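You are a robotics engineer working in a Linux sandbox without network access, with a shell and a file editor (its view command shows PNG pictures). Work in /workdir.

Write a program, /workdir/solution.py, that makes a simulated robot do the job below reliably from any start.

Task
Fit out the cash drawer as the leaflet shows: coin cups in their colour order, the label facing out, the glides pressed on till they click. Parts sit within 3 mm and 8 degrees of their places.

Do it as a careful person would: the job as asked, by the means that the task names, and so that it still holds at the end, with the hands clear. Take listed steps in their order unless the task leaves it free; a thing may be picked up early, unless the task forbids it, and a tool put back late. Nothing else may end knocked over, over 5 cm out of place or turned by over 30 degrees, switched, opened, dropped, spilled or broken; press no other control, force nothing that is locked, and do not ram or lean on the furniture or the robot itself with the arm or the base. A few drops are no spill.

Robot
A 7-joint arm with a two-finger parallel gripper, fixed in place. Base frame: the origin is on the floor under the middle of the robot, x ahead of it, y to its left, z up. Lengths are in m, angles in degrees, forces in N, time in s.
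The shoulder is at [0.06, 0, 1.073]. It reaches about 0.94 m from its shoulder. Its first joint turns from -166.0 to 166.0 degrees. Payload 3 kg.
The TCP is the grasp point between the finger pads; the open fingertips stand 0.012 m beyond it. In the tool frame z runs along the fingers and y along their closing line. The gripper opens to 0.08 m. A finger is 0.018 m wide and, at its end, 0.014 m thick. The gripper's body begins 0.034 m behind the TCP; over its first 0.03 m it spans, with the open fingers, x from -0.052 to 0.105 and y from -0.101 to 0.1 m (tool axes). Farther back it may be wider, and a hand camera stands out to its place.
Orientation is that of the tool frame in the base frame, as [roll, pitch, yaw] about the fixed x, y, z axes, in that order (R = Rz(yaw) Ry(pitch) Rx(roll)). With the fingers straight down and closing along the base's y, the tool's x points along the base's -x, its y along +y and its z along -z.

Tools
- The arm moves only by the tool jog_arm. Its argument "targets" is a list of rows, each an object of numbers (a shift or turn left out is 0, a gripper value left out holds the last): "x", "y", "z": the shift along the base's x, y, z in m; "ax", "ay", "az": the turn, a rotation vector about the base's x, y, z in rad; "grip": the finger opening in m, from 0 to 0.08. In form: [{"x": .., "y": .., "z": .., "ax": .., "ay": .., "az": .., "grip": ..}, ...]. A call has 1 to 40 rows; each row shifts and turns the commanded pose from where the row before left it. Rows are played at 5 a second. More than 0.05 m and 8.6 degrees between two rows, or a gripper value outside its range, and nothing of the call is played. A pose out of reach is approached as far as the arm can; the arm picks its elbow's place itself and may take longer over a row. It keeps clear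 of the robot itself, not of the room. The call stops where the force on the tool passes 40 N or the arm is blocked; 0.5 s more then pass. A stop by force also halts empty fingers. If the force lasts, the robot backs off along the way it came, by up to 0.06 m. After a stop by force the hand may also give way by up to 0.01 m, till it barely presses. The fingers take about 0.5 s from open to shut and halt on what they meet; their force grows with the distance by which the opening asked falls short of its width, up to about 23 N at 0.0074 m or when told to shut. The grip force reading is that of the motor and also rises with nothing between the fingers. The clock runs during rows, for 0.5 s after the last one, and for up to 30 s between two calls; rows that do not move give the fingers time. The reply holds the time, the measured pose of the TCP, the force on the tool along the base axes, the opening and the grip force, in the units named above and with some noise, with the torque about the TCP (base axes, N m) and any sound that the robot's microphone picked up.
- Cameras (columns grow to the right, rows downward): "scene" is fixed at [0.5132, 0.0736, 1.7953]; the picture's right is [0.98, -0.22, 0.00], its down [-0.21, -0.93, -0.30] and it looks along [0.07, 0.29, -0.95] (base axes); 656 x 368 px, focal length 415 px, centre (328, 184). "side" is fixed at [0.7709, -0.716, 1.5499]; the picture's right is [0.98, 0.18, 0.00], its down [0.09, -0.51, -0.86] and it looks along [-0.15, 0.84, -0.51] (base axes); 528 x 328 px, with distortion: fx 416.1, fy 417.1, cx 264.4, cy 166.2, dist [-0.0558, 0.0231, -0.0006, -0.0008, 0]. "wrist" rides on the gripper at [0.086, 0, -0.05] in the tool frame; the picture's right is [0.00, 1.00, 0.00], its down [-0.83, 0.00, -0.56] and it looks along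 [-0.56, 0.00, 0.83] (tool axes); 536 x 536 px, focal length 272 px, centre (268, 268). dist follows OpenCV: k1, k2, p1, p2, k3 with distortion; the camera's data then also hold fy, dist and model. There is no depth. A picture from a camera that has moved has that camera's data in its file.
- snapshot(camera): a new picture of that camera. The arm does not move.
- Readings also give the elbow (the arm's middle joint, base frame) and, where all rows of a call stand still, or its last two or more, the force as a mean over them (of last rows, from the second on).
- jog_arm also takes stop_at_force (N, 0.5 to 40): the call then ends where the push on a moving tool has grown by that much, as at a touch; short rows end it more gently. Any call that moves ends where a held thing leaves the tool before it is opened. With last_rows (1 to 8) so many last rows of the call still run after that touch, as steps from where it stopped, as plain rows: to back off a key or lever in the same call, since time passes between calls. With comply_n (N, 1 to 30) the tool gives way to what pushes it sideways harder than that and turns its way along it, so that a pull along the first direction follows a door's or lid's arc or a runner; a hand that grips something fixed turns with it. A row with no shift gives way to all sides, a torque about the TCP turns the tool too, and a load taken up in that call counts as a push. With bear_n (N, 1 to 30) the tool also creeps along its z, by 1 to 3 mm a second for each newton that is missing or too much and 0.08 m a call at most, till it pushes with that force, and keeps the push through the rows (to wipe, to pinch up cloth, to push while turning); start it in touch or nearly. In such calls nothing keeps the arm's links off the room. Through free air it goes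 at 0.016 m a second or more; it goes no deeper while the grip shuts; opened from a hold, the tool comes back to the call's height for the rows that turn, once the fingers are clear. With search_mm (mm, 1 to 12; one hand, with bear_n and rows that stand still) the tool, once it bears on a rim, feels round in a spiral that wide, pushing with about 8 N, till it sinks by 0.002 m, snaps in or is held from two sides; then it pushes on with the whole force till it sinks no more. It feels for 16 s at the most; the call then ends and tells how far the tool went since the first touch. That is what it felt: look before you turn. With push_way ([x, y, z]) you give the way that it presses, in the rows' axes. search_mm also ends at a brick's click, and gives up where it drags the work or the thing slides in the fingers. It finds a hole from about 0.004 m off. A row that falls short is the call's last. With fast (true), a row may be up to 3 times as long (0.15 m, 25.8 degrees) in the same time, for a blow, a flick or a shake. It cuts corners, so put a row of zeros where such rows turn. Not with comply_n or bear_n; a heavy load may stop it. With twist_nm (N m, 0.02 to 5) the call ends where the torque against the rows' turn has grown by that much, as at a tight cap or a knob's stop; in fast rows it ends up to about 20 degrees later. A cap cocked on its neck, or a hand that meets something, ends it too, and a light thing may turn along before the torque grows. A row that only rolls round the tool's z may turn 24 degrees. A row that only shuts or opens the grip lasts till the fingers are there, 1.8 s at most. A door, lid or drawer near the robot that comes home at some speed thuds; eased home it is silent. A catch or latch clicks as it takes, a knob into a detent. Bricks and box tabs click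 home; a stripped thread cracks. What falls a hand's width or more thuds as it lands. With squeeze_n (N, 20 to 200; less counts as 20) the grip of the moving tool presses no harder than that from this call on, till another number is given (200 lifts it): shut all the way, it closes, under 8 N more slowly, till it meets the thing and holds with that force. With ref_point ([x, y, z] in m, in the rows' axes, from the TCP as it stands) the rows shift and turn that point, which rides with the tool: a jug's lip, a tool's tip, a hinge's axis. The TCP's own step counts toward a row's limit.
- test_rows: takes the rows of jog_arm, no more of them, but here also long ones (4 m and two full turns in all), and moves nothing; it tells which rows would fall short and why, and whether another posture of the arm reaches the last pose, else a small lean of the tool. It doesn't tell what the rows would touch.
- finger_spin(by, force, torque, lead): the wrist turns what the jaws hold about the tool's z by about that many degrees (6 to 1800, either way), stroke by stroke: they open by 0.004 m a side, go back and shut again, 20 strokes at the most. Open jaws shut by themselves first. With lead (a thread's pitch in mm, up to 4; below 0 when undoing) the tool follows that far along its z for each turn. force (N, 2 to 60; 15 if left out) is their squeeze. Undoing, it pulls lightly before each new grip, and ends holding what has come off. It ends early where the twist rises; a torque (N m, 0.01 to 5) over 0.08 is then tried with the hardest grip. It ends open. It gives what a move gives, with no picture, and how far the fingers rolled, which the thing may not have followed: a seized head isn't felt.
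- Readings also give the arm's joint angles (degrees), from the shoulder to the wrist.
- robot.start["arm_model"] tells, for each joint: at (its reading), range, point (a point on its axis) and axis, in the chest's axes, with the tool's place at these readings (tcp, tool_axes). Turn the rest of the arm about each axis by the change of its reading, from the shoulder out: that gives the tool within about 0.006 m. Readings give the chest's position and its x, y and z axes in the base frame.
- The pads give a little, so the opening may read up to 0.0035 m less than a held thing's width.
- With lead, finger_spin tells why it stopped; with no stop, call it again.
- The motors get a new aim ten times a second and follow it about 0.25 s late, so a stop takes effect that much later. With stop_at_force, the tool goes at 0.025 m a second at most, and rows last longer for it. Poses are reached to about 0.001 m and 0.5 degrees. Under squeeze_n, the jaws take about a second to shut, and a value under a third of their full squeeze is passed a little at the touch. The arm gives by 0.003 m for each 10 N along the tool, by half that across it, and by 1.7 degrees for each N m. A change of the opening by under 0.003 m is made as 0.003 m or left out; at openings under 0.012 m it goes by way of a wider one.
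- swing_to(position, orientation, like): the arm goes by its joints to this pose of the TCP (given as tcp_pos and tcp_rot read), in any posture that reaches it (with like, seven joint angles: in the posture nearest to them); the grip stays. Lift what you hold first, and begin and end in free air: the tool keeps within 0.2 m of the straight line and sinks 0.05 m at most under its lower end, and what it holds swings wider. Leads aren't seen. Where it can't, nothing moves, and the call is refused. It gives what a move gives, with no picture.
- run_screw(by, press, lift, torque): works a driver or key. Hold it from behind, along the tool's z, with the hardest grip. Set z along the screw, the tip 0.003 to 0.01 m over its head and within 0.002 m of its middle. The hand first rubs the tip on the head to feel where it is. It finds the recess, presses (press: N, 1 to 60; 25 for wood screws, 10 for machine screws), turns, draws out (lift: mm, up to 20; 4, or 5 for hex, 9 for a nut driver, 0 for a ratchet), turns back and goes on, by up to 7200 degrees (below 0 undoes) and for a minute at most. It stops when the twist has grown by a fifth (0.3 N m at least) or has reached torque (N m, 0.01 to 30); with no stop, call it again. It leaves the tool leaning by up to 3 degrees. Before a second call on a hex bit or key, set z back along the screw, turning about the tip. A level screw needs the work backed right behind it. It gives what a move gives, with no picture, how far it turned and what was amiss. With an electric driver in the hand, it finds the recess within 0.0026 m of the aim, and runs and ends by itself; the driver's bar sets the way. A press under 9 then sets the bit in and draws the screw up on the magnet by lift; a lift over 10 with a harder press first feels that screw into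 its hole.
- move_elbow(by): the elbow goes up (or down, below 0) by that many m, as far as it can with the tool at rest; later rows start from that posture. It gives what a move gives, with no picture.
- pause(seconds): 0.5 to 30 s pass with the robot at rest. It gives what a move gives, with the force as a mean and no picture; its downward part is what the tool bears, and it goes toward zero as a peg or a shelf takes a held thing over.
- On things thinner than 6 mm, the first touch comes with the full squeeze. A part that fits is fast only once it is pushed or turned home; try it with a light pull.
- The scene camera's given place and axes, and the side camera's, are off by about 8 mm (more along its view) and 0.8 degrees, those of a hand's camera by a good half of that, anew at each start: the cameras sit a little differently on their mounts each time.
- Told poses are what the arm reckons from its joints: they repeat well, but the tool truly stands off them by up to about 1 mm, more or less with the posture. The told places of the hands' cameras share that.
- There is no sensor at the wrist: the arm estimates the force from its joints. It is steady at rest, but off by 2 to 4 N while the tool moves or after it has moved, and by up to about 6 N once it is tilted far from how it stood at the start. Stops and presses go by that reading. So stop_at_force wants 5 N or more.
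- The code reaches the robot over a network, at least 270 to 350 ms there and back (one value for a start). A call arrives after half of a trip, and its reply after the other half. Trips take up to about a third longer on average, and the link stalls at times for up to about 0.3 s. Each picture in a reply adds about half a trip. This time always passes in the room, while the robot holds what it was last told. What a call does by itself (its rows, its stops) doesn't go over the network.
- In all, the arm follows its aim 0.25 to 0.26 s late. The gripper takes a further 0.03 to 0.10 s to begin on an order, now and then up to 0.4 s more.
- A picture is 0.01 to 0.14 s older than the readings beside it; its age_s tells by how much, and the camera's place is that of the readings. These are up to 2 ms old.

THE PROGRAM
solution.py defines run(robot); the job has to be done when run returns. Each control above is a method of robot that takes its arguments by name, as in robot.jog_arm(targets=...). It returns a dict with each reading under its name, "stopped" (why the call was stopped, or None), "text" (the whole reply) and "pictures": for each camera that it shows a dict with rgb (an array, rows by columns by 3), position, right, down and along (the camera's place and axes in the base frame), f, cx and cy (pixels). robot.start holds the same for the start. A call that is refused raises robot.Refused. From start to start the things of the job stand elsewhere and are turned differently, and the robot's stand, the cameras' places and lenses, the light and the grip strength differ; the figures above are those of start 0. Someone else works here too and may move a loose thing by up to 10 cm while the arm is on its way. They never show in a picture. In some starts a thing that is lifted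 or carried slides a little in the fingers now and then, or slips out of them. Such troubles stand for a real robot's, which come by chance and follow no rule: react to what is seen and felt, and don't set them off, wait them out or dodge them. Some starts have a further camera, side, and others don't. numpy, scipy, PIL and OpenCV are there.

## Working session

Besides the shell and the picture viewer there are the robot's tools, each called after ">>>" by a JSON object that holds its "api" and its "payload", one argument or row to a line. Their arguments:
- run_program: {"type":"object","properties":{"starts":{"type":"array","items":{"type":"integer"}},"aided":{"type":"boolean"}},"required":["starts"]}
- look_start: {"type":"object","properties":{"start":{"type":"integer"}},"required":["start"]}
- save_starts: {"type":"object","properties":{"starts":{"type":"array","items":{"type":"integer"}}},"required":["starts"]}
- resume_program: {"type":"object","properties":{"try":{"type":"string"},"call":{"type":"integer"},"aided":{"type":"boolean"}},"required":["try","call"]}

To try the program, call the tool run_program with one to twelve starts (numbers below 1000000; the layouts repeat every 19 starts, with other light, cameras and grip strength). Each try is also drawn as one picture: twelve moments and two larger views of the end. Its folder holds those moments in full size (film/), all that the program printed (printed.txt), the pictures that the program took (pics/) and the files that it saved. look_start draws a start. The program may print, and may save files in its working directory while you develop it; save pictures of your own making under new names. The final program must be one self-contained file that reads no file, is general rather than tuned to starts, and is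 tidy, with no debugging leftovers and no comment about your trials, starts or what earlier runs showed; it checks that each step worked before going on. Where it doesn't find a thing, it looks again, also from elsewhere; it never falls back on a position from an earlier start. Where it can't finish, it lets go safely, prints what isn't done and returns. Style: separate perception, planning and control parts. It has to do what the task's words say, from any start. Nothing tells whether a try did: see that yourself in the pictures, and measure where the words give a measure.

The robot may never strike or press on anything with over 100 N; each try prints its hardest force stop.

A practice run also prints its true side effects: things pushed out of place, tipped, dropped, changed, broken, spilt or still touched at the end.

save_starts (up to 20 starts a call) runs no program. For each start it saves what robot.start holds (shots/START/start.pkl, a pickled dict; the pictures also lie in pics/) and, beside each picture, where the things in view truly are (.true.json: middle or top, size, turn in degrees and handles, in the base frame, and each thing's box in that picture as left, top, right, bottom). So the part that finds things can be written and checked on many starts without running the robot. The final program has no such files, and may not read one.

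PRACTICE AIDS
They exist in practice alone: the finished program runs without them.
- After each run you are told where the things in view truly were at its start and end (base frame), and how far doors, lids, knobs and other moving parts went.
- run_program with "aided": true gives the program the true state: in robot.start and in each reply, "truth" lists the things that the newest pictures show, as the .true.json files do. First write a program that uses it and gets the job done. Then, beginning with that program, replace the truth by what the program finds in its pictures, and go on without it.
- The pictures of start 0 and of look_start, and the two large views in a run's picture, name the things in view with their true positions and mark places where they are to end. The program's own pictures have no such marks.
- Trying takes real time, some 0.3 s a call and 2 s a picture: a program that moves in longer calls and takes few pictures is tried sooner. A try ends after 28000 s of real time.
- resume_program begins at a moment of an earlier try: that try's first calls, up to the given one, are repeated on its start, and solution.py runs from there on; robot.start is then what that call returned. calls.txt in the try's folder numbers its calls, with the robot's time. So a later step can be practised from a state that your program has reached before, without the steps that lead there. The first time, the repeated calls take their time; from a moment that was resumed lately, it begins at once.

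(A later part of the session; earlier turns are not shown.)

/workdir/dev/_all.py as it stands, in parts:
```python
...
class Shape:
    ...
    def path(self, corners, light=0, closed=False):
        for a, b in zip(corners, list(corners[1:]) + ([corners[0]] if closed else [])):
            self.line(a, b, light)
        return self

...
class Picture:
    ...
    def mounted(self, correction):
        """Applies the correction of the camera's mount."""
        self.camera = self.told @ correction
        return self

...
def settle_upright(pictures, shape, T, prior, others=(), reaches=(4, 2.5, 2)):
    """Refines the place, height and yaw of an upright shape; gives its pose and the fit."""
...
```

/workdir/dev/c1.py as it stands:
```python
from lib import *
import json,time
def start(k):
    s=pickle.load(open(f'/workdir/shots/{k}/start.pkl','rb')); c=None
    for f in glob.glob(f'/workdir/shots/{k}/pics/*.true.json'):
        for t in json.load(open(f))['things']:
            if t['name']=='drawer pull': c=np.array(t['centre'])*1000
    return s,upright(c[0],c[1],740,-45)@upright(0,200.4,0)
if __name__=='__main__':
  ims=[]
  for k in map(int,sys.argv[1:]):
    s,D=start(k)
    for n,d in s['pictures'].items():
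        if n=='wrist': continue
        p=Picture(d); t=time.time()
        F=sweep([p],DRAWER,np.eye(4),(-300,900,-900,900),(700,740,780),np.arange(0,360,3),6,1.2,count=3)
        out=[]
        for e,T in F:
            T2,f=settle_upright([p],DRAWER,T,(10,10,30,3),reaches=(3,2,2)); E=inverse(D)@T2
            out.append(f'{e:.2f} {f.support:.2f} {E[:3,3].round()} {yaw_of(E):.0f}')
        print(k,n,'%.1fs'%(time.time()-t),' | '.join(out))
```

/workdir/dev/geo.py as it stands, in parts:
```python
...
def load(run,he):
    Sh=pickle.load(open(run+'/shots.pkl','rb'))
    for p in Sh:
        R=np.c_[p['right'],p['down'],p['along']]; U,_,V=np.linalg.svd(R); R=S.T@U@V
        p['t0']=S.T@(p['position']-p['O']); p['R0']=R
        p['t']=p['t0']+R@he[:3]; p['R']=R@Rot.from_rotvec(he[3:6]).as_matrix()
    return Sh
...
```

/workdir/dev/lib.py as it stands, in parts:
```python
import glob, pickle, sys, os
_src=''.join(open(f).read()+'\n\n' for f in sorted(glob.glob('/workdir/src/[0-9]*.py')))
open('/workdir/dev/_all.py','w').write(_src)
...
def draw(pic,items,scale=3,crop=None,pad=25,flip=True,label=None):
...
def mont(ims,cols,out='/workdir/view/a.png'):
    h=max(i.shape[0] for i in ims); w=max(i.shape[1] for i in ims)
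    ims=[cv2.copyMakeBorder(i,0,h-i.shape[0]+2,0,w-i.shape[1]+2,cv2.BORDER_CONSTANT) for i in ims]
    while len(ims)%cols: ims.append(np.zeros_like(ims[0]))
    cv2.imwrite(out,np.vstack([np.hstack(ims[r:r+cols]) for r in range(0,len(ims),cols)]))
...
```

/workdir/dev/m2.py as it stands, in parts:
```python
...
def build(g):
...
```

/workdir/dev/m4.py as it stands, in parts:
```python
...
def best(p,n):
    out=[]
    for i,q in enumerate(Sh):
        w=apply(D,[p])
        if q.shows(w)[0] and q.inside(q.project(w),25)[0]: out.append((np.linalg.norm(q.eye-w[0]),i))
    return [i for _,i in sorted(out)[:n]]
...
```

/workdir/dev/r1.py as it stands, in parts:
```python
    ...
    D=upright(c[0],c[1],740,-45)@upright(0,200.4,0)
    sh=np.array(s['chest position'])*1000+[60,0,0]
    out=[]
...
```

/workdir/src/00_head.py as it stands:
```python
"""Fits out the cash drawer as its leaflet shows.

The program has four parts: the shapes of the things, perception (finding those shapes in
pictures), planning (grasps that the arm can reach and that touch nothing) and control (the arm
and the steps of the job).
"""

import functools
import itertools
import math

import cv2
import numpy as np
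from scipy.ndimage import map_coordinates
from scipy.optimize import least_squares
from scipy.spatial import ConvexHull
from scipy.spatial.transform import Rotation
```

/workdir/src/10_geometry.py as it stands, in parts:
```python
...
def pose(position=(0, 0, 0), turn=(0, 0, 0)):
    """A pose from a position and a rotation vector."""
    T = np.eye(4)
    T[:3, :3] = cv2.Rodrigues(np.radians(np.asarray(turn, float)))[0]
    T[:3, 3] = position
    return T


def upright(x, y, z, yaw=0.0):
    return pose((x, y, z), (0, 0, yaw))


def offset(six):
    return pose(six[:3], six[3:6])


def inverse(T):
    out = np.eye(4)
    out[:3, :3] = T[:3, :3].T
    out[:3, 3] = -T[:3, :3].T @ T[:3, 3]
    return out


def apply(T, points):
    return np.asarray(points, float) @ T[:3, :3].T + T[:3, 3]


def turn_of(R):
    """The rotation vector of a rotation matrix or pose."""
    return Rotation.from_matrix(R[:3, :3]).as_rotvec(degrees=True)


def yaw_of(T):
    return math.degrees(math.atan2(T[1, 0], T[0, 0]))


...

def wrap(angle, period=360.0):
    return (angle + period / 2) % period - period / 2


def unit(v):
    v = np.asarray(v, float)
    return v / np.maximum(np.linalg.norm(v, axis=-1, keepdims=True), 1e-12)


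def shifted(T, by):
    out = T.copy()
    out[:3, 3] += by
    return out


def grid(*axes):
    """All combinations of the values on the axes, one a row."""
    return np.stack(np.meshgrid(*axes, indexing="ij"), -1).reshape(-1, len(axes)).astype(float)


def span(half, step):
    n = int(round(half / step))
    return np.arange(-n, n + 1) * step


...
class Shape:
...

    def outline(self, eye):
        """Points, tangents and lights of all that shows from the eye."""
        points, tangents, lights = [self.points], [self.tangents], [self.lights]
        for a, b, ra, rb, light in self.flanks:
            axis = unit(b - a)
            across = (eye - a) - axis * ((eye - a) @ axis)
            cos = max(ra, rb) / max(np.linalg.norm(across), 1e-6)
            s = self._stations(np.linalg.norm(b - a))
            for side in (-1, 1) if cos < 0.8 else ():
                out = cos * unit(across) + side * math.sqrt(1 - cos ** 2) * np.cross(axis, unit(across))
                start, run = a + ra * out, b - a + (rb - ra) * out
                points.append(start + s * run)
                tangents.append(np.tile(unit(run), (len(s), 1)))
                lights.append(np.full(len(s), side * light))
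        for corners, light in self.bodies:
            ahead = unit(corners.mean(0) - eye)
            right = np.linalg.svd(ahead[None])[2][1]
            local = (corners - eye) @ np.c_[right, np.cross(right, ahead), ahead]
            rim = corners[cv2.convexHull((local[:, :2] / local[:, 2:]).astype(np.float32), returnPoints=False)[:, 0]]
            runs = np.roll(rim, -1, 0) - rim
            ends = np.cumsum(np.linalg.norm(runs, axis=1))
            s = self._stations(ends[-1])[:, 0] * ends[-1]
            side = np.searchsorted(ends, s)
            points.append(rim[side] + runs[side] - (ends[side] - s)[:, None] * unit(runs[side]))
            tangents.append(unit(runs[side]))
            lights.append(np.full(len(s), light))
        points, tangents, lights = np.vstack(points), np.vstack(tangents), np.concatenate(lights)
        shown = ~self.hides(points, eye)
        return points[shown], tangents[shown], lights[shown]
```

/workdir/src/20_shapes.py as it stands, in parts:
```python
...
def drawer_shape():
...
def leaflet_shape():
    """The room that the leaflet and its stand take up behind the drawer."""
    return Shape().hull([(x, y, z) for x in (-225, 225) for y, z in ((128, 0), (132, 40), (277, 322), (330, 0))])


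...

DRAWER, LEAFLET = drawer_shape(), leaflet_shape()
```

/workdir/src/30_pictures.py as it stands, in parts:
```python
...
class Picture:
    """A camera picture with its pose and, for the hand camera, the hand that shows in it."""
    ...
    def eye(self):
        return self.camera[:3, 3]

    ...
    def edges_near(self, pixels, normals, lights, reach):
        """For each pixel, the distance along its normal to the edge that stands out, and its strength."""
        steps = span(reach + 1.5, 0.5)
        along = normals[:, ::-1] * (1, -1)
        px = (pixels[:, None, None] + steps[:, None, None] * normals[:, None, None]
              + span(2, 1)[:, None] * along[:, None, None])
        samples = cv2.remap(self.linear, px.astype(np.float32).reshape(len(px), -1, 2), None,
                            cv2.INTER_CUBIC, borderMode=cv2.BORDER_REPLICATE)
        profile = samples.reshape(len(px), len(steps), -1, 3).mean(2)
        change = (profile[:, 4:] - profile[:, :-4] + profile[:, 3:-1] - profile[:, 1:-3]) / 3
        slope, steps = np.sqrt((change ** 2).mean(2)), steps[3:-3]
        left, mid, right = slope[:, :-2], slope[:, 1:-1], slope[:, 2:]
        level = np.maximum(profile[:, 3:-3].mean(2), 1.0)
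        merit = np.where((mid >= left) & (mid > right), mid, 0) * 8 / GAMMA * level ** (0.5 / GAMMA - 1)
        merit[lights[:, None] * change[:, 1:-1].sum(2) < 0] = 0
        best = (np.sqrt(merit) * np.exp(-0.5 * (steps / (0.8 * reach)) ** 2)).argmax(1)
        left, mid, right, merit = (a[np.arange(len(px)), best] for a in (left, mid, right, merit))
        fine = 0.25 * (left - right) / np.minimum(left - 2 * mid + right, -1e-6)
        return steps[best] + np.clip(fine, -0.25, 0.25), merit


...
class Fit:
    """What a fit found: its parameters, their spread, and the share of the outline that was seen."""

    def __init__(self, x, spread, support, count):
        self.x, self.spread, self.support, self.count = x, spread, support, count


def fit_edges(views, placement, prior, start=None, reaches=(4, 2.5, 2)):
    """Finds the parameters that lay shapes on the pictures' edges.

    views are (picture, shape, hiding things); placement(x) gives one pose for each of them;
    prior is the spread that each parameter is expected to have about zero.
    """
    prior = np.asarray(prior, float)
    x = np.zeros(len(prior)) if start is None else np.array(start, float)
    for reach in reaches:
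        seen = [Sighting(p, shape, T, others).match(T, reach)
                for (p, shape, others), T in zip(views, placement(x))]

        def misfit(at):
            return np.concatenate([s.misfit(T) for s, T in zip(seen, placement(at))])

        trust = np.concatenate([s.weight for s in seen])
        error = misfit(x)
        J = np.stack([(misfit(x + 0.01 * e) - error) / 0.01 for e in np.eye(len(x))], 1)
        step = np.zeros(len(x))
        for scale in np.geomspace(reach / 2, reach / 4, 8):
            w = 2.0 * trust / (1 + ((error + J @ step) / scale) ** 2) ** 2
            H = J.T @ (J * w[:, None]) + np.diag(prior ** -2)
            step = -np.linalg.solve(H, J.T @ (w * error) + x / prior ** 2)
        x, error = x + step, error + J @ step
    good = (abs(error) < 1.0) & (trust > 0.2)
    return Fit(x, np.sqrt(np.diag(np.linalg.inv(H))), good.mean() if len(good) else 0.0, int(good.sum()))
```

```bash
cd /workdir && (python dev/c1.py 6 7 8 9 10 11 12 > /tmp/a.txt & python dev/c1.py 13 14 15 16 17 18 > /tmp/b.txt; wait; cat /tmp/a.txt /tmp/b.txt); python - <<'E'
import cv2,numpy as np
ims=[cv2.resize(cv2.imread(f'/workdir/shots/{k}/pics/000_scene.png'),(400,260),interpolation=cv2.INTER_AREA) for k in range(19)]+[np.zeros((260,400,3),np.uint8)]
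cv2.imwrite('/workdir/view/a.png',np.vstack([np.hstack(ims[i:i+4]) for i in range(0,20,4)]))
E
```

```text
6 scene 3.3s 0.26 0.89 [ -4. -19.   1.] 0 | 0.12 0.46 [-106.  264.   40.] -83 | 0.11 0.39 [-115.  289.  -33.] -83
6 side 3.3s 0.20 0.74 [-5.  4.  1.] -0 | 0.11 0.61 [-46.  -8.  35.] -0 | 0.10 0.41 [-29. -17.  32.] -0
7 scene 3.1s 0.30 0.85 [-10.  -8.   6.] 0 | 0.20 0.51 [-10. -26.   7.] -180 | 0.16 0.56 [-27.   9.  64.] 0
7 side 3.3s 0.17 0.84 [-7. -5.  2.] 0 | 0.14 0.49 [-67. -54.  44.] -180 | 0.10 0.63 [-30.  -5.   2.] 0
8 scene 3.1s 0.24 0.91 [11. 12. -4.] -0 | 0.12 0.58 [ 8. -5. 29.] -0 | 0.09 0.64 [-15.  12.  -4.] 0
8 side 3.2s 0.25 0.82 [ 5. -0.  3.] -0 | 0.19 0.62 [ 33. -15.  31.] -0 | 0.16 0.82 [ 5. -0.  3.] -0
9 scene 3.0s 0.23 0.86 [14. 11. -2.] 0 | 0.10 0.61 [53. 11. -1.] 0 | 0.10 0.63 [ 0. -1. 44.] 0
9 side 3.2s 0.22 0.80 [-0.  4. -9.] 0 | 0.18 0.80 [ 0.  4. -9.] 0 | 0.15 0.79 [-1.  4. -8.] 0
10 scene 3.0s 0.11 0.46 [-95. 316.   7.] -82 | 0.11 0.41 [-103.  348.  -50.] -82 | 0.07 0.45 [-90. 297.  43.] -83
10 side 3.3s 0.19 0.83 [ 8.  4. -2.] -0 | 0.10 0.59 [  7. -16.  -1.] 180 | 0.09 0.34 [ 50. 437.   1.] -113
11 scene 3.2s 0.06 0.40 [-327. -102.   22.] 90 | 0.06 0.36 [-344.  -88.  -38.] 93 | 0.04 0.43 [-102.  394.   38.] -84
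11 side 3.4s 0.23 0.86 [-9.  3.  3.] -0 | 0.16 0.73 [ 31. -13.  36.] -0 | 0.16 0.63 [ 33. -43.  38.] 180
12 scene 3.2s 0.20 0.85 [17.  7. 11.] 0 | 0.12 0.58 [16. 46.  9.] 0 | 0.11 0.43 [ 30. -10.  49.] 0
12 side 3.2s 0.17 0.80 [-7. -4. -0.] 0 | 0.12 0.50 [-37. -27.  26.] 0 | 0.11 0.48 [-37. -46.  27.] 180
13 scene 3.8s 0.27 0.87 [-3. 18.  2.] 0 | 0.12 0.63 [35. 17.  4.] 0 | 0.11 0.47 [-96. 296.  56.] -90
13 side 3.6s 0.23 0.87 [-3. -2.  2.] -0 | 0.15 0.58 [ 37. -48.  35.] 180 | 0.14 0.65 [ 36. -19.  35.] 0
14 scene 3.3s 0.23 0.89 [ -5.  -5. -15.] -0 | 0.14 0.70 [-22.  -4. -17.] -0 | 0.13 0.58 [-10. -26.  33.] -0
14 side 3.7s 0.16 0.76 [6. 3. 8.] -0 | 0.15 0.46 [-26. -36.  39.] -180 | 0.12 0.54 [  5. -16.   9.] 180
15 scene 3.5s 0.21 0.90 [ 5. -3.  1.] 1 | 0.13 0.57 [  5. -27.  41.] 1 | 0.10 0.45 [-39. -33. -51.] -89
15 side 3.6s 0.23 0.84 [  2. -10.  -4.] -0 | 0.16 0.76 [-11.  -9.  -8.] -0 | 0.14 0.54 [  1. -29.  -3.] 180
16 scene 3.4s 0.25 0.90 [-11. -20.   6.] 0 | 0.16 0.90 [-11. -20.   6.] 0 | 0.11 0.52 [-11.  15.   6.] -180
16 side 3.5s 0.24 0.89 [7. 9. 0.] -0 | 0.16 0.57 [ 54. -33.  41.] -0 | 0.14 0.71 [  7. -10.   1.] 180
17 scene 3.4s 0.29 0.92 [ 8. 16. 12.] -0 | 0.15 0.53 [ 5. 55. -6.] -0 | 0.13 0.60 [53. 16. 13.] -0
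17 side 3.7s 0.30 0.87 [-9.  6. -6.] -0 | 0.22 0.87 [-9.  6. -6.] -0 | 0.20 0.67 [22. -3. 34.] 0
18 scene 3.3s 0.22 0.91 [ -6. -12.   9.] -0 | 0.14 0.91 [ -6. -12.   9.] -0 | 0.12 0.30 [-58. -64.   2.] -95
18 side 3.4s 0.12 0.74 [7. 5. 3.] 1 | 0.08 0.57 [  5. -16.   5.] -179 | 0.07 0.41 [-53. -40.  46.] 1
```

View /workdir/view/a.png

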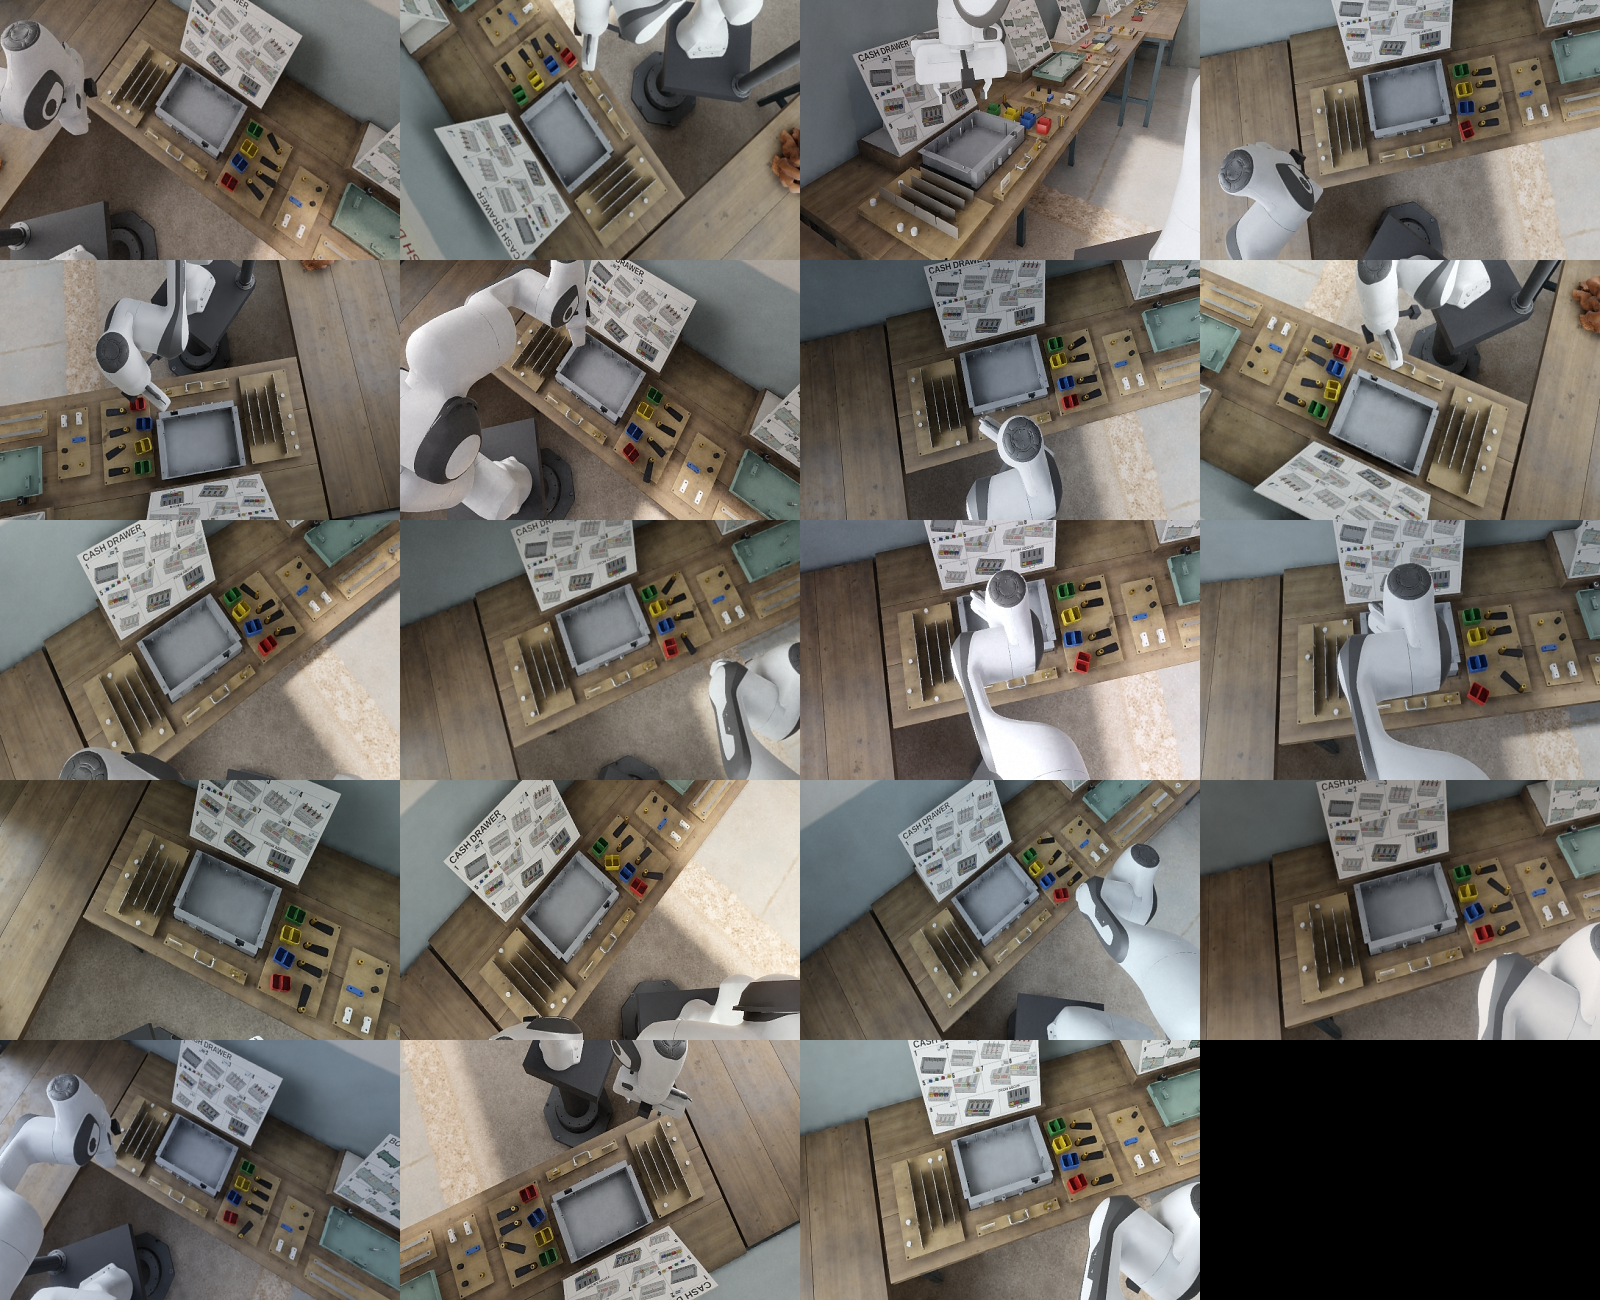

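```bash
cd /workdir && python - <<'E'
s=open('src/10_geometry.py').read()
s=s.replace('''def wrap(angle''','''def change(a, b):
    """The shift and the rotation vector that lead from pose a to pose b."""
    return np.r_[b[:3, 3] - a[:3, 3], turn_of(b[:3, :3] @ a[:3, :3].T)]


def steps(a, b, length, angle=7.0):
    """Poses on the straight way from a to b, no more than that length and angle apart."""
    way = change(a, b)
    count = max(1, math.ceil(max(np.linalg.norm(way[:3]) / length, np.linalg.norm(way[3:]) / angle)))
    return [moved(a, way * (i + 1) / count) for i in range(count)]


def moved(T, six):
    """The pose shifted and turned about its own origin, along the base's axes."""
    out = offset(six) @ T
    out[:3, 3] = T[:3, 3] + six[:3]
    return out


def wrap(angle''')
s=s.replace('''    def outline(self, eye):''','''    def distance(self, points):
        """About how far the nearest of the points is from the solids; below zero inside them."""
        return min((points @ planes[:, :3].T + planes[:, 3]).max(1).min() for planes in self.solids)

    def outline(self, eye):''')
open('src/10_geometry.py','w').write(s)
s=open('src/30_pictures.py').read()
s=s.replace('''    """What a fit found: its parameters, their spread, and the share of the outline that was seen."""

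    def __init__(self, x, spread, support, count):
        self.x, self.spread, self.support, self.count = x, spread, support, count
''','''    """What a fit found: its parameters, their covariance, and how much of the outline lay on edges."""

    def __init__(self, x, covariance, good):
        self.x, self.covariance = x, covariance
        self.count, self.support = int(good.sum()), good.sum() / max(len(good), 1)
''')
s=s.replace('''    good = (abs(error) < 1.0) & (trust > 0.2)
    return Fit(x, np.sqrt(np.diag(np.linalg.inv(H))), good.mean() if len(good) else 0.0, int(good.sum()))''','''    return Fit(x, np.linalg.inv(H), (abs(error) < 1.0) & (trust > 0.2))''')
s=s.replace('''        steps = span(reach + 1.5, 0.5)''','''        taps = span(reach + 1.5, 0.5)''').replace('steps[:, None, None] * normals','taps[:, None, None] * normals').replace('len(px), len(steps), -1','len(px), len(taps), -1')
s=s.replace('''        change = (profile''','''        rise = (profile''').replace('slope, steps = np.sqrt((change ** 2).mean(2)), steps[3:-3]','slope, taps = np.sqrt((rise ** 2).mean(2)), taps[3:-3]').replace('* change[:, 1:-1]','* rise[:, 1:-1]').replace('(steps / (0.8','(taps / (0.8').replace('return steps[best]','return taps[best]')
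open('src/30_pictures.py','w').write(s)
s=open('src/20_shapes.py').read()
s=s.replace('''DRAWER, LEAFLET = drawer_shape(), leaflet_shape()
''','''def hand_points(opening):
    """Points on the hand wherever it could come to touch something, in the tool frame."""
    def skin(low, high, step=6.0):
        points = grid(*(np.linspace(a, b, max(2, math.ceil(abs(b - a) / step) + 1)) for a, b in zip(low, high)))
        return points[((points == low) | (points == high)).any(1)]

    gap = opening / 2
    fingers = np.vstack([skin((-9, gap, -6), (9, gap + 14, 12))]
                        + [skin((-11, gap + out - 8, z), (11, gap + out, z - 0.1))
                           for out, z in ((17, -11), (20.5, -16), (24, -21), (27, -26))])
    return np.vstack([fingers, fingers * (1, -1, 1), skin((-23, -101, -40), (23, 101, -34)),
                      skin((68, -17, -85), (105, 17, -44)), skin((-52, -60, -85), (-30, 60, -42), 8),
                      skin((-45, -104, -150), (35, 104, -60), 25), skin((-55, -55, -300), (55, 55, -150), 40)])


DRAWER, LEAFLET = drawer_shape(), leaflet_shape()
''')
open('src/20_shapes.py','w').write(s)
E
cat > src/40_drawer.py <<'E'
# ----------------------------------------------------------------------------
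# Perception: the drawer, and the true seat of the hand camera
# ----------------------------------------------------------------------------

POSTURE_ERROR = np.repeat([0.4, 0.05], 3)


def spot_drawer(pictures, shoulder):
    """Rough poses of whatever looks like the drawer within the arm's reach, the likeliest first."""
    region = (shoulder[0] - 850, shoulder[0] + 850, shoulder[1] - 850, shoulder[1] + 850)
    found = []
    for picture in pictures:
        levels = shoulder[2] - np.arange(250, 450, 40)
        for _, T in sweep([picture], DRAWER, np.eye(4), region, levels, np.arange(0, 360, 3), 7, 1.4, count=4):
            T, fit = settle_upright([picture], DRAWER, T, (10, 10, 30, 3), reaches=(4, 3, 2, 2))
            if fit.support > 0.7 and fit.count > 300:
                found.append((fit.support, T))
    return [T for _, T in sorted(found, key=lambda item: -item[0])]


def sight_drawer(picture, drawer, prior, others=(), reaches=(4, 2.5, 2)):
    """Where the drawer seems to be in one picture; the fit's parameters are the camera's displacement."""
    seen = inverse(picture.camera) @ drawer

    def placement(x):
        return [picture.camera @ inverse(offset(x)) @ seen]

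    fit = fit_edges([(picture, DRAWER, others)], placement, prior, reaches=reaches)
    return placement(fit.x)[0], fit


def catch_drawer(picture, guess, room):
    """Like sight_drawer, from a guess that may be off by room."""
    tries = sweep([picture], DRAWER, guess, (-room, room, -room, room), span(room, 6), span(room / 10, 1), 3, 2.0, count=3)
    sights = [sight_drawer(picture, T, np.repeat([10, 1.0], 3), reaches=(6, 4, 2.5, 2)) for _, T in tries]
    sights = [sight for sight in sights if sight[1].support > 0.55 and sight[1].count > 80]
    return max(sights, key=lambda sight: sight[1].support, default=None)


def calibrate(sights, guess):
    """The camera mount's correction and the drawer's pose that explain (picture, seen pose, fit) best."""
    scales = [np.linalg.cholesky(np.linalg.inv(3 * fit.covariance + np.diag(POSTURE_ERROR ** 2))).T for *_, fit in sights]

    def misfit(x):
        rows = [x[:6] / np.repeat([6, 0.6], 3)]
        for (picture, seen, _), scale in zip(sights, scales):
            camera = guess @ upright(*x[6:]) @ inverse(seen) @ picture.camera
            error = inverse(camera) @ picture.told @ offset(x[:6])
            rows.append(scale @ np.r_[error[:3, 3], turn_of(error)])
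        return np.concatenate(rows)

    x = least_squares(misfit, least_squares(misfit, np.zeros(10)).x, loss="soft_l1", f_scale=2.0).x
    return offset(x[:6]), guess @ upright(*x[6:])
E
cat > src/60_planning.py <<'E'
# ----------------------------------------------------------------------------
# Planning: poses that the arm reaches and that touch nothing
# ----------------------------------------------------------------------------

TWIST_RANGE = (-188.0, 98.0)
SKYLINE = 80.0


def hand_pose(position, heading, lean=0.0):
    """Fingers down, the camera looking toward the heading; a lean swings the fingertips that way."""
    return upright(*position, heading) @ pose(turn=(0, 180, 0)) @ pose(turn=(0, -lean, 0))


class Reach:
    """What the arm can reach, from the lengths in its model."""

    def __init__(self, start):
        model = start["arm_model"]
        axes, origin = np.array(start["chest axes"]), 1000 * np.array(start["chest position"])
        self.shoulder, elbow, wrist, tcp = 1000 * np.array([*(model["point"][i] for i in (1, 3, 4)), model["tcp"]]) @ axes + origin
        self.length = np.linalg.norm(elbow - self.shoulder) + np.linalg.norm(wrist - elbow)
        fingers = np.array(model["tool_axes"][2]) @ axes
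        self.back, self.aside = (tcp - wrist) @ fingers, np.linalg.norm(np.cross(tcp - wrist, fingers))

    def slack(self, T):
        """How much farther the arm could stretch."""
        x, y, z = apply(inverse(T), self.shoulder)
        return self.length - math.hypot(math.hypot(x, y) - self.aside, z + self.back)

    def bearing(self, position):
        return math.degrees(math.atan2(*(position - self.shoulder)[1::-1]))

    def posture(self, T):
        """Position, tilt of the fingers as a rotation vector, and twist of the last joint."""
        axis = np.cross(-Z, T[:3, 2])
        tilt = unit(axis) * math.degrees(math.atan2(np.linalg.norm(axis), -T[2, 2]))
        heading = yaw_of(pose(turn=-tilt) @ T) + 180
        middle = np.mean(TWIST_RANGE)
        return np.r_[T[:3, 3], tilt, middle + wrap(self.bearing(T[:3, 3]) - heading - middle)]

    def tool(self, posture):
        return moved(hand_pose(posture[:3], self.bearing(posture[:3]) - posture[6]), np.r_[0, 0, 0, posture[3:6]])

    def allows(self, T, slack=3.0):
        return self.slack(T) >= slack and TWIST_RANGE[0] <= self.posture(T)[6] <= TWIST_RANGE[1]


class Planner:
    """Chooses viewpoints, grips and routes among the things on the bench."""

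    def __init__(self, reach, bench):
        self.reach, self.bench = reach, bench

    def clearance(self, points, but=None):
        """The distance from points to the nearest thing."""
        least = np.inf
        for shape, T in [(LEAFLET, self.bench.drawer)] + self.bench.things(but):
            local, corners = apply(inverse(T), points), np.vstack(shape.corners)
            near = ((local > corners.min(0) - 25) & (local < corners.max(0) + 25)).all(1)
            if near.any():
                least = min(least, shape.distance(local[near]))
        return least

    def viewpoint(self, target, heading, distance, lean=0.0):
        """A pose from which the camera looks at a point of the drawer's frame, about as asked."""
        hand = hand_points(80)
        choices = grid(span(90, 10), np.arange(0, 45, 5), (0, 30, 60))
        for turn, more, back in choices[np.argsort(abs(choices) @ (1, 1.5, 1))]:
            T = self.bench.drawer @ hand_pose(target, heading + turn, lean + more)
            T = T @ pose(self.bench.sightline(-distance - back) * -1)
            points = apply(T, hand)
            if (self.reach.allows(T, 15) and points[:, 2].min() > self.bench.drawer[2, 3] + SKYLINE
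                    and self.clearance(points) > 20):
                return T
        raise Setback("no viewpoint is within reach")

    def route(self, start, goal, body, length):
        """Poses that lead up, across and down to the goal, with the body's points clear of everything."""
        floor = self.bench.drawer[2, 3] + SKYLINE

        def raised(T):
            return shifted(T, max(0.0, floor - apply(T, body)[:, 2].min()) * Z)

        first, last = self.reach.posture(raised(start)), self.reach.posture(raised(goal))
        porch = np.r_[apply(self.bench.drawer, (0, -110, 0))[:2], max(first[2], last[2]), 0, 0, 0]
        for corners in ([first, last], [first, np.r_[porch, first[6]], np.r_[porch, last[6]], last]):
            across = [raised(start)] + [raised(T) for a, b in zip(corners, corners[1:]) for T in self.sweep(a, b, length)]
            if all(self.reach.slack(T) > 0 and LEAFLET.distance(apply(inverse(self.bench.drawer) @ T, body)) > 4 for T in across):
                break
        poses = [start] + across + [goal]
        return [T for a, b in zip(poses, poses[1:]) if np.abs(change(a, b)).max() > 0.3 for T in steps(a, b, length + 2, 8)]

    def sweep(self, a, b, length):
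        way = b - a
        turn = abs(way[6] - wrap(self.reach.bearing(b[:3]) - self.reach.bearing(a[:3])))
        count = max(1, math.ceil(max(np.linalg.norm(way[:3]) / length, math.hypot(turn, *way[3:6]) / 7)))
        return [self.reach.tool(a + way * (i + 1) / count) for i in range(count)]
E
cat > src/70_arm.py <<'E'
# ----------------------------------------------------------------------------
# Control: the arm
# ----------------------------------------------------------------------------

class Arm:
    """Moves the tool and keeps the newest readings."""

    def __init__(self, robot):
        self.robot = robot
        self._read(robot.start)

    def _read(self, reply):
        self.tool = pose(1000 * np.array(reply["tcp_pos"]))
        self.tool[:3, :3] = Rotation.from_euler("xyz", reply["tcp_rot"], degrees=True).as_matrix()
        self.opening = 1000 * reply["opening"]
        self.force = np.array(reply.get("mean force", reply["force"]))
        self.joints = reply["joint angles"]
        self.stopped = reply["stopped"]
        self.text = reply["text"]

    def follow(self, poses, **options):
        """Goes through the poses, one a row; tells whether it came to the end."""
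        at = self.tool
        for first in range(0, len(poses), 40):
            rows = []
            for T in poses[first:first + 40]:
                way, at = change(at, T), T
                rows.append(dict(zip(("x", "y", "z", "ax", "ay", "az"), map(float, np.r_[way[:3] / 1000, np.radians(way[3:])]))))
            self._read(self.robot.jog_arm(targets=rows, **options))
            if self.stopped:
                return False
        return True

    def move(self, goal, length, **options):
        return self.follow(steps(self.tool, goal, length), **options)

    def grip(self, opening):
        self._read(self.robot.jog_arm(targets=[{"grip": float(np.clip(opening, 0, 80)) / 1000}]))

    def rest(self, seconds=0.5):
        self._read(self.robot.pause(seconds=seconds))

    def raise_elbow(self):
        if abs(self.joints[2]) > 20:
            self._read(self.robot.move_elbow(by=0.15))

    def picture(self, camera="wrist"):
        self.rest()
        data = self.robot.snapshot(camera=camera)["pictures"][camera]
        return Picture(data, self.tool, self.opening) if camera == "wrist" else Picture(data)
E
```

```text
(no output)
```

```bash
cd /workdir && python - <<'E'
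s=open('src/60_planning.py').read()
s=s.replace("T = T @ pose(self.bench.sightline(-distance - back) * -1)","T = T @ pose(-apply(self.bench.lens, (distance + back) * Z))")
open('src/60_planning.py','w').write(s)
s=open('src/00_head.py').read()
s+='''

class Setback(Exception):
    """A step did not work."""
'''
open('src/00_head.py','w').write(s)
E
cat > src/50_bench.py <<'E'
class Bench:
    """What is known of the drawer, the parts and the hand camera."""

    def __init__(self, picture):
        self.lens = inverse(picture.tool) @ picture.told
        self.mount = np.eye(4)
        self.drawer = None
        self.parts = []

    def things(self, but=None):
        return [(DRAWER, self.drawer)] + [(p.kind.shape, p.pose) for p in self.parts if p is not but]
E
cat > src/80_job.py <<'E'
SURVEY = [((0, -20, 30), 90, 300, 0), ((0, -150, 30), 90, 200, 0), ((150, -40, 30), 10, 230, 0),
          ((300, -50, 20), 10, 270, -15), ((290, -60, 20), 90, 280, -15), ((90, 170, 100), 90, 240, 25),
          ((-290, -60, 20), 90, 280, -15), ((-300, -50, 20), 180, 280, -15), ((-140, -40, 30), 180, 230, 15),
          ((0, -130, 30), 270, 200, -15)]


class Job:
    def __init__(self, robot):
        self.arm, self.reach = Arm(robot), Reach(robot.start)
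        self.cameras = list(robot.start["pictures"])
        self.bench = Bench(self.arm.picture())
        self.planner = Planner(self.reach, self.bench)

    def travel(self, goal):
        if not self.arm.follow(self.planner.route(self.arm.tool, goal, hand_points(self.arm.opening), 40)):
            raise Setback("the arm was stopped on its way")

    def look(self, *view):
        self.travel(self.planner.viewpoint(*view))
        return self.arm.picture().mounted(self.bench.mount)

    def find_drawer(self):
        """Spots the drawer with all cameras, from several stands of the arm if need be, and confirms it from near."""
        arm, reach = self.arm, self.reach
        ahead = reach.bearing(arm.tool[:3, 3])
        for turn in (0, -45, 45, 0, -90, 90):
            for guess in spot_drawer([arm.picture(camera) for camera in self.cameras], reach.shoulder)[:2]:
                self.bench.drawer = guess
                picture = self.look(*SURVEY[0])
                sight = catch_drawer(picture, guess, 42)
                if sight:
                    return picture, *sight
            stand = reach.posture(hand_pose(apply(upright(*reach.shoulder, ahead + turn), (330, 0, 90)), ahead + turn))
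            arm.move(shifted(arm.tool, max(0.0, stand[2] - arm.tool[2, 3]) * Z), 40)
            arm.follow(self.planner.sweep(reach.posture(arm.tool), stand, 40))
        raise Setback("the drawer was not found")

    def survey(self):
        sights = [self.find_drawer()]
        pictures = [sights[0][0]]
        guess = upright(*sights[0][1][:3, 3], yaw_of(sights[0][1]))
        for view in SURVEY[1:]:
            self.bench.mount, self.bench.drawer = calibrate(sights, guess)
            self.arm.raise_elbow()
            pictures.append(self.look(*view))
            sight = catch_drawer(pictures[-1], self.bench.drawer, 15)
            if sight:
                sights.append((pictures[-1], *sight))
        self.bench.mount, self.bench.drawer = calibrate(sights, guess)
        return pictures


def run(robot):
    Job(robot).survey()
E
cat > dev/hooks.py <<'E'


# ---- dev hooks
import pickle as _pk, time as _time
_LOG=open('log.txt','w'); _SH=[]; _ST={}
np.set_printoptions(suppress=True,linewidth=200,precision=2)
def log(*a): print(*a,file=_LOG,flush=True)
class _Robot:
    def __init__(s,r): s.r=r; s.start=r.start; s.Refused=r.Refused; s.n=0; s.clock=0; s.truth=None
    def __getattr__(s,name):
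        def call(**k):
            out=getattr(s.r,name)(**k); s.n+=1; s.clock=out.get('clock',s.clock)
            if name=='snapshot':
                s.truth=out.get('truth'); j=_ST.get('job'); arm=_ST.get('arm')
                d=dict(out['pictures'][k['camera']]); d.update(camera=k['camera'],call=s.n,truth=s.truth,tool=arm.tool,opening=arm.opening,joints=arm.joints)
                if j: d.update(mount=j.bench.mount,drawer=j.bench.drawer,parts=[(p.kind.name,p.pose.copy(),p.fitted) for p in j.bench.parts])
                _SH.append(d); log(f'[{s.n}] pic {len(_SH)-1} t={s.clock} q={arm.joints}')
            elif name!='pause' or 'sound' in out['text']:
                extra=[l for l in out['text'].split('\n') if not any(l.startswith(w) for w in ('clock','tcp_','force','wrist_t','opening','finger_f','joint','elbow','chest','mean force','truth'))]
                j=_ST.get('job'); at=''
                if j and j.bench.drawer is not None and 'tcp_pos' in out: at=apply(inverse(j.bench.drawer),1000*np.array(out['tcp_pos']))
                log(f'[{s.n}] {name}',len(k.get('targets',())),{a:b for a,b in k.items() if a!='targets'} or '',at,'F',out.get('force'),'op',out.get('opening'),' | '.join(extra)[:300])
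            return out
        return call
def _wrap(owner,name,after):
    f=owner[name] if isinstance(owner,dict) else getattr(owner,name)
    def g(*a,**k):
        try: r=f(*a,**k)
        except Setback as e:
            log('  SETBACK in',name,e); raise
        after(r,*a,**k); return r
    if isinstance(owner,dict): owner[name]=g
    else: setattr(owner,name,g)
def _six(T): return np.r_[T[:3,3],turn_of(T)]
_G=globals()
_wrap(Arm,'__init__',lambda r,s,*a:_ST.update(arm=s))
_wrap(Job,'__init__',lambda r,s,*a:_ST.update(job=s))
_wrap(_G,'calibrate',lambda r,s,g:log('  calib',len(s),_six(r[0]),r[1][:3,3],round(yaw_of(r[1]),3)))
_wrap(_G,'catch_drawer',lambda r,p,g,room:log('  catch',r and (_six(inverse(g)@r[0]),round(r[1].support,2),r[1].count)))
_wrap(_G,'spot_drawer',lambda r,*a:log('  spot',[(T[:3,3].round(),round(yaw_of(T))) for T in r[:3]]))
#MORE
_run=run
def run(robot):
    t=_time.process_time(); R=_ST['robot']=_Robot(robot)
    try: _run(R)
    except Exception:
        import traceback; log(traceback.format_exc()); print(traceback.format_exc()[-600:])
    finally:
        j=_ST.get('job'); _pk.dump(dict(shots=_SH,start={k:v for k,v in robot.start.items() if k!='pictures'},mount=j and j.bench.mount,drawer=j and j.bench.drawer),open('data.pkl','wb')); log('cpu',_time.process_time()-t)
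E
cat > dev/build.sh <<'E'
#!/bin/bash
# build.sh [final]
cd /workdir
python - "$@" <<'P'
import glob,sys
s='\n\n'.join(open(f).read().rstrip('\n')+'\n' for f in sorted(glob.glob('src/[0-9]*.py')))
if 'final' not in sys.argv:
    import os
    h=open('dev/hooks.py').read()
    s+=h.replace('#MORE',open('dev/more.py').read() if os.path.exists('dev/more.py') else '')
    for f in sys.argv[1:]: s+='\n'+open(f).read()
compile(s,'solution.py','exec'); open('solution.py','w').write(s); print(len(s.split('\n')),'lines')
P
E
chmod +x dev/build.sh; dev/build.sh
```

```text
959 lines
```

>>> {"api": "run_program", "payload": {
  "starts": [0,10],
  "aided": true
}}

```text
start 0: the program ran to its end; ended at 72 s after 40 calls; force stops 0; side effects: none; picture: runs/009_start0/film.png
truly, at the start (base frame, m): long divider middle [0.342, 0.655, 0.767], turned 45.0 degrees; cross divider middle [0.425, 0.569, 0.767], turned 45.0 degrees; cross divider middle [0.397, 0.598, 0.767], turned 45.0 degrees; cross divider middle [0.368, 0.626, 0.767], turned 45.0 degrees; yellow coin cup middle [0.772, 0.267, 0.775], turned -48.0 degrees; note weight middle [0.759, 0.128, 0.77], turned 31.0 degrees; red coin cup middle [0.664, 0.172, 0.775], turned -45.0 degrees; note weight middle [0.813, 0.154, 0.77], turned 46.0 degrees; green coin cup middle [0.812, 0.326, 0.775], turned -44.0 degrees; note weight middle [0.847, 0.197, 0.77], turned -133.0 degrees; blue coin cup middle [0.72, 0.226, 0.775], turned -55.0 degrees; note weight middle [0.886, 0.266, 0.77], turned -166.0 degrees; drawer lock middle [0.552, 0.241, 0.767], turned -45.0 degrees; drawer pull middle [0.472, 0.316, 0.759], turned -45.0 degrees; cash label middle [0.398, 0.398, 0.764], turned -45.0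 degrees; drawer glide middle [0.238, 0.603, 0.764], turned -8.0 degrees
truly, at the end (base frame, m): long divider middle [0.342, 0.655, 0.767], turned 45.0 degrees; cross divider middle [0.425, 0.569, 0.767], turned 45.0 degrees; cross divider middle [0.397, 0.598, 0.767], turned 45.0 degrees; cross divider middle [0.368, 0.626, 0.767], turned 45.0 degrees; yellow coin cup middle [0.772, 0.267, 0.775], turned -48.0 degrees; note weight middle [0.759, 0.128, 0.77], turned 31.0 degrees; red coin cup middle [0.664, 0.172, 0.775], turned -45.0 degrees; note weight middle [0.813, 0.154, 0.77], turned 46.0 degrees; green coin cup middle [0.812, 0.326, 0.775], turned -44.0 degrees; note weight middle [0.847, 0.197, 0.77], turned -133.0 degrees; blue coin cup middle [0.72, 0.226, 0.775], turned -55.0 degrees; note weight middle [0.886, 0.266, 0.77], turned -166.0 degrees; drawer lock middle [0.552, 0.241, 0.767], turned -45.0 degrees; drawer pull middle [0.472, 0.316, 0.759], turned -45.0 degrees; cash label middle [0.398, 0.398, 0.764], turned -45.0 degrees; drawer glide middle [0.238, 0.603, 0.764], turned -8.0 degrees

start 10: the program ran to its end; ended at 72 s after 39 calls; force stops 0; side effects: none; picture: runs/009_start10/film.png
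truly, at the start (base frame, m): long divider middle [0.2, 0.585, 0.767], turned 45.0 degrees; cross divider middle [0.284, 0.499, 0.767], turned 45.0 degrees; cross divider middle [0.255, 0.527, 0.767], turned 45.0 degrees; cross divider middle [0.227, 0.555, 0.767], turned 45.0 degrees; yellow coin cup middle [0.619, 0.197, 0.775], turned -39.0 degrees; note weight middle [0.604, 0.029, 0.77], turned 52.0 degrees; red coin cup middle [0.514, 0.086, 0.775], turned -161.0 degrees; note weight middle [0.631, 0.076, 0.77], turned 50.0 degrees; green coin cup middle [0.677, 0.256, 0.775], turned -45.0 degrees; note weight middle [0.706, 0.154, 0.77], turned 44.0 degrees; blue coin cup middle [0.559, 0.152, 0.775], turned -49.0 degrees; note weight middle [0.75, 0.19, 0.77], turned 44.0 degrees; drawer lock middle [0.41, 0.17, 0.767], turned -45.0 degrees; drawer pull middle [0.331, 0.245, 0.759], turned -45.0 degrees; cash label middle [0.257, 0.327, 0.764], turned -45.0 degrees; drawer glide middle [0.131, 0.453, 0.764], turned 46.0 degrees
truly, at the end (base frame, m): long divider middle [0.2, 0.585, 0.767], turned 45.0 degrees; cross divider middle [0.284, 0.499, 0.767], turned 45.0 degrees; cross divider middle [0.255, 0.527, 0.767], turned 45.0 degrees; cross divider middle [0.227, 0.555, 0.767], turned 45.0 degrees; yellow coin cup middle [0.619, 0.197, 0.775], turned -39.0 degrees; note weight middle [0.604, 0.029, 0.77], turned 52.0 degrees; red coin cup middle [0.514, 0.086, 0.775], turned -161.0 degrees; note weight middle [0.631, 0.076, 0.77], turned 50.0 degrees; green coin cup middle [0.677, 0.256, 0.775], turned -45.0 degrees; note weight middle [0.706, 0.154, 0.77], turned 44.0 degrees; blue coin cup middle [0.559, 0.152, 0.775], turned -49.0 degrees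; note weight middle [0.75, 0.19, 0.77], turned 44.0 degrees; drawer lock middle [0.41, 0.17, 0.767], turned -45.0 degrees; drawer pull middle [0.331, 0.245, 0.759], turned -45.0 degrees; cash label middle [0.257, 0.327, 0.764], turned -45.0 degrees; drawer glide middle [0.131, 0.453, 0.764], turned 46.0 degrees
```

```bash
cd /workdir && cat >> dev/lib.py <<'E'
def load_run(run):
    f=glob.glob(f'/workdir/runs/{run}/data.pkl')[0]; R=pickle.load(open(f,'rb')); P=[]
    for d in R['shots']:
        p=Picture(d,d['tool'],d['opening']).mounted(R['mount']) if d['camera']=='wrist' else Picture(d)
        p.d=d; P.append(p)
    return R,P
E
cat > dev/v.py <<'E'
from lib import *
# v.py run cols size idx[:x0,y0,x1,y1]...  (-o overlay of the model as it stood at the next picture)
a=sys.argv[1:]; ov='-o' in a; a=[x for x in a if x!='-o']
R,P=load_run(a[0]); ims=[]
for f in a[3:]:
    crop=None
    if ':' in f: f,c=f.split(':'); crop=tuple(int(x) for x in c.split(','))
    i=int(f); p=P[i]; items=[]
    if ov:
        items=p.d.get('overlay') 
        items=[(DRAWER if n=='drawer' else KINDS[n].shape,T) for n,T in items] if items else [(DRAWER,R['drawer'])]
    ims.append(draw(p,items,scale=int(a[2]),crop=crop or (0,0,*p.size),flip=p.tool is not None,label=i))
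mont(ims,int(a[1]))
E
grep -v "jog_arm" runs/009_start0/log.txt | cut -c1-200; grep calib runs/009_start10/log.txt | tail -3; grep jog_arm runs/009_start0/log.txt | head -3; python dev/v.py 009_start10 4 400 -o $(seq 4 13)
```

```text
[2] pic 0 t=1.2 q=[64.9, -14.4, 0.5, 132.1, 0.1, 62.4, 65.2]
[4] pic 1 t=2.9 q=[64.9, -14.4, 0.5, 132.1, 0.1, 62.4, 65.2]
[6] pic 2 t=4.6 q=[64.9, -14.4, 0.5, 132.1, 0.1, 62.4, 65.2]
[8] pic 3 t=6.3 q=[64.9, -14.4, 0.5, 132.1, 0.1, 62.4, 65.2]
  spot [(array([606., 460., 758.]), -46), (array([606., 460., 758.]), -46), (array([613., 458., 741.]), -44)]
[11] pic 4 t=23.9 q=[49.1, 16.1, -10.2, 110.4, 3.1, 53.8, -6.7]
  catch (array([  7.54,   3.22, -10.02,   0.12,   0.04,   0.29]), np.float64(0.88), 1059)
  calib 1 [ 0.    0.   -0.    0.12 -0.03 -0.02] [613.31 456.32 747.54] -45.387
[14] pic 5 t=28.1 q=[50.1, 14.6, -12.2, 129.0, 5.6, 36.9, -10.9]
  catch (array([ 0.54,  0.27,  0.08, -0.02, -0.03,  0.  ]), np.float64(0.82), 783)
  calib 2 [ 0.08  0.01  0.22  0.1   0.12 -0.23] [612.94 457.18 747.46] -45.13
[17] pic 6 t=33.5 q=[50.8, 36.7, -24.6, 92.1, 17.4, 55.3, 55.4]
  catch (array([-1.09,  1.21,  0.02, -0.05, -0.02, -0.04]), np.float64(0.86), 451)
  calib 3 [-0.14  1.06  0.93  0.11  0.14 -0.24] [613.92 457.98 747.47] -45.125
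[18] move_elbow 0 {'by': 0.15} [106.35 -48.21 171.13] F [-1.2, 0.8, -0.4] op 0.0799 out of reach, approached as far as the arm can: row 1
[21] pic 7 t=39.1 q=[18.8, 54.5, -9.0, 51.3, 18.4, 85.3, 44.7]
  catch (array([ 4.59, -1.12, -0.91,  0.62, -1.66, -0.24]), np.float64(0.85), 214)
  calib 4 [ 0.27 -2.36  7.28  0.1  -0.09  0.08] [615.33 457.56 740.43] -45.536
[24] pic 8 t=44.5 q=[19.4, 50.2, -3.7, 57.5, -3.9, 85.6, -26.8]
  catch (array([-0.09,  3.61, -1.83,  0.04, -0.38,  0.  ]), np.float64(0.95), 318)
  calib 5 [-0.26 -4.01  7.08  0.1   0.28 -0.42] [612.83 458.18 739.62] -44.916
[27] pic 9 t=48.9 q=[28.8, 40.3, 5.6, 85.0, 3.5, 30.7, -15.6]
  catch (array([ 0.45,  0.1 , -0.72,  0.09, -0.03,  0.09]), np.float64(0.89), 351)
  calib 6 [-0.16 -4.01  7.4   0.11  0.26 -0.37] [613.08 458.26 739.26] -44.962
[30] pic 10 t=54.1 q=[57.6, 37.2, 7.5, 80.1, 0.2, 76.9, 19.2]
  catch (array([ 0.13, -0.72,  1.18, -0.34, -0.36, -0.02]), np.float64(0.86), 289)
  calib 7 [-0.24 -3.96  7.32  0.1   0.27 -0.38] [613.05 458.23 739.4 ] -44.946
[33] pic 11 t=59.9 q=[53.6, 37.3, 16.3, 82.5, -25.2, 69.6, -57.0]
  catch (array([ 0.58, -0.75,  0.76, -0.26, -0.11, -0.04]), np.float64(0.93), 241)
  calib 8 [-0.48 -3.81  7.12  0.09  0.28 -0.38] [613.16 458.03 739.69] -44.942
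[36] pic 12 t=64.0 q=[19.4, 36.9, 25.8, 97.2, -0.7, 49.6, -94.3]
  catch (array([-0.02,  0.04, -0.3 , -0.1 ,  0.11, -0.09]), np.float64(0.98), 486)
  calib 9 [-0.39 -3.78  7.19  0.1   0.27 -0.4 ] [613.17 458.1  739.63] -44.939
[37] move_elbow 0 {'by': 0.15} [-62.04 -40.29 155.07] F [0.3, 0.7, 1.2] op 0.0799 out of reach, approached as far as the arm can: row 1
[40] pic 13 t=71.2 q=[15.1, 19.2, 21.6, 130.3, -13.8, 17.5, -177.7]
  catch (array([ 0.14, -0.05,  0.67,  0.3 ,  0.02,  0.  ]), np.float64(0.95), 413)
  calib 10 [-0.42 -3.89  7.23  0.09  0.27 -0.4 ] [613.15 458.04 739.57] -44.94
cpu 19.102862444000003
  calib 8 [ 3.74 -0.17 13.29  0.01  0.27  0.32] [471.75 387.73 739.46] -44.996
  calib 9 [ 3.57 -0.25 13.42  0.01  0.29  0.33] [471.8  387.64 739.33] -45.008
  calib 10 [ 3.52 -0.3  13.42 -0.    0.29  0.34] [471.81 387.6  739.31] -45.01
[9] jog_arm 8  [  -1.2  -102.31  228.75] F [-1.3, 0.9, 1.0] op 0.0799 
[12] jog_arm 3  [  -0.14 -177.3   145.36] F [1.9, 3.0, 3.0] op 0.0799 
[15] jog_arm 12  [106.98 -47.15 171.14] F [0.0, 1.8, 2.0] op 0.0799 
```

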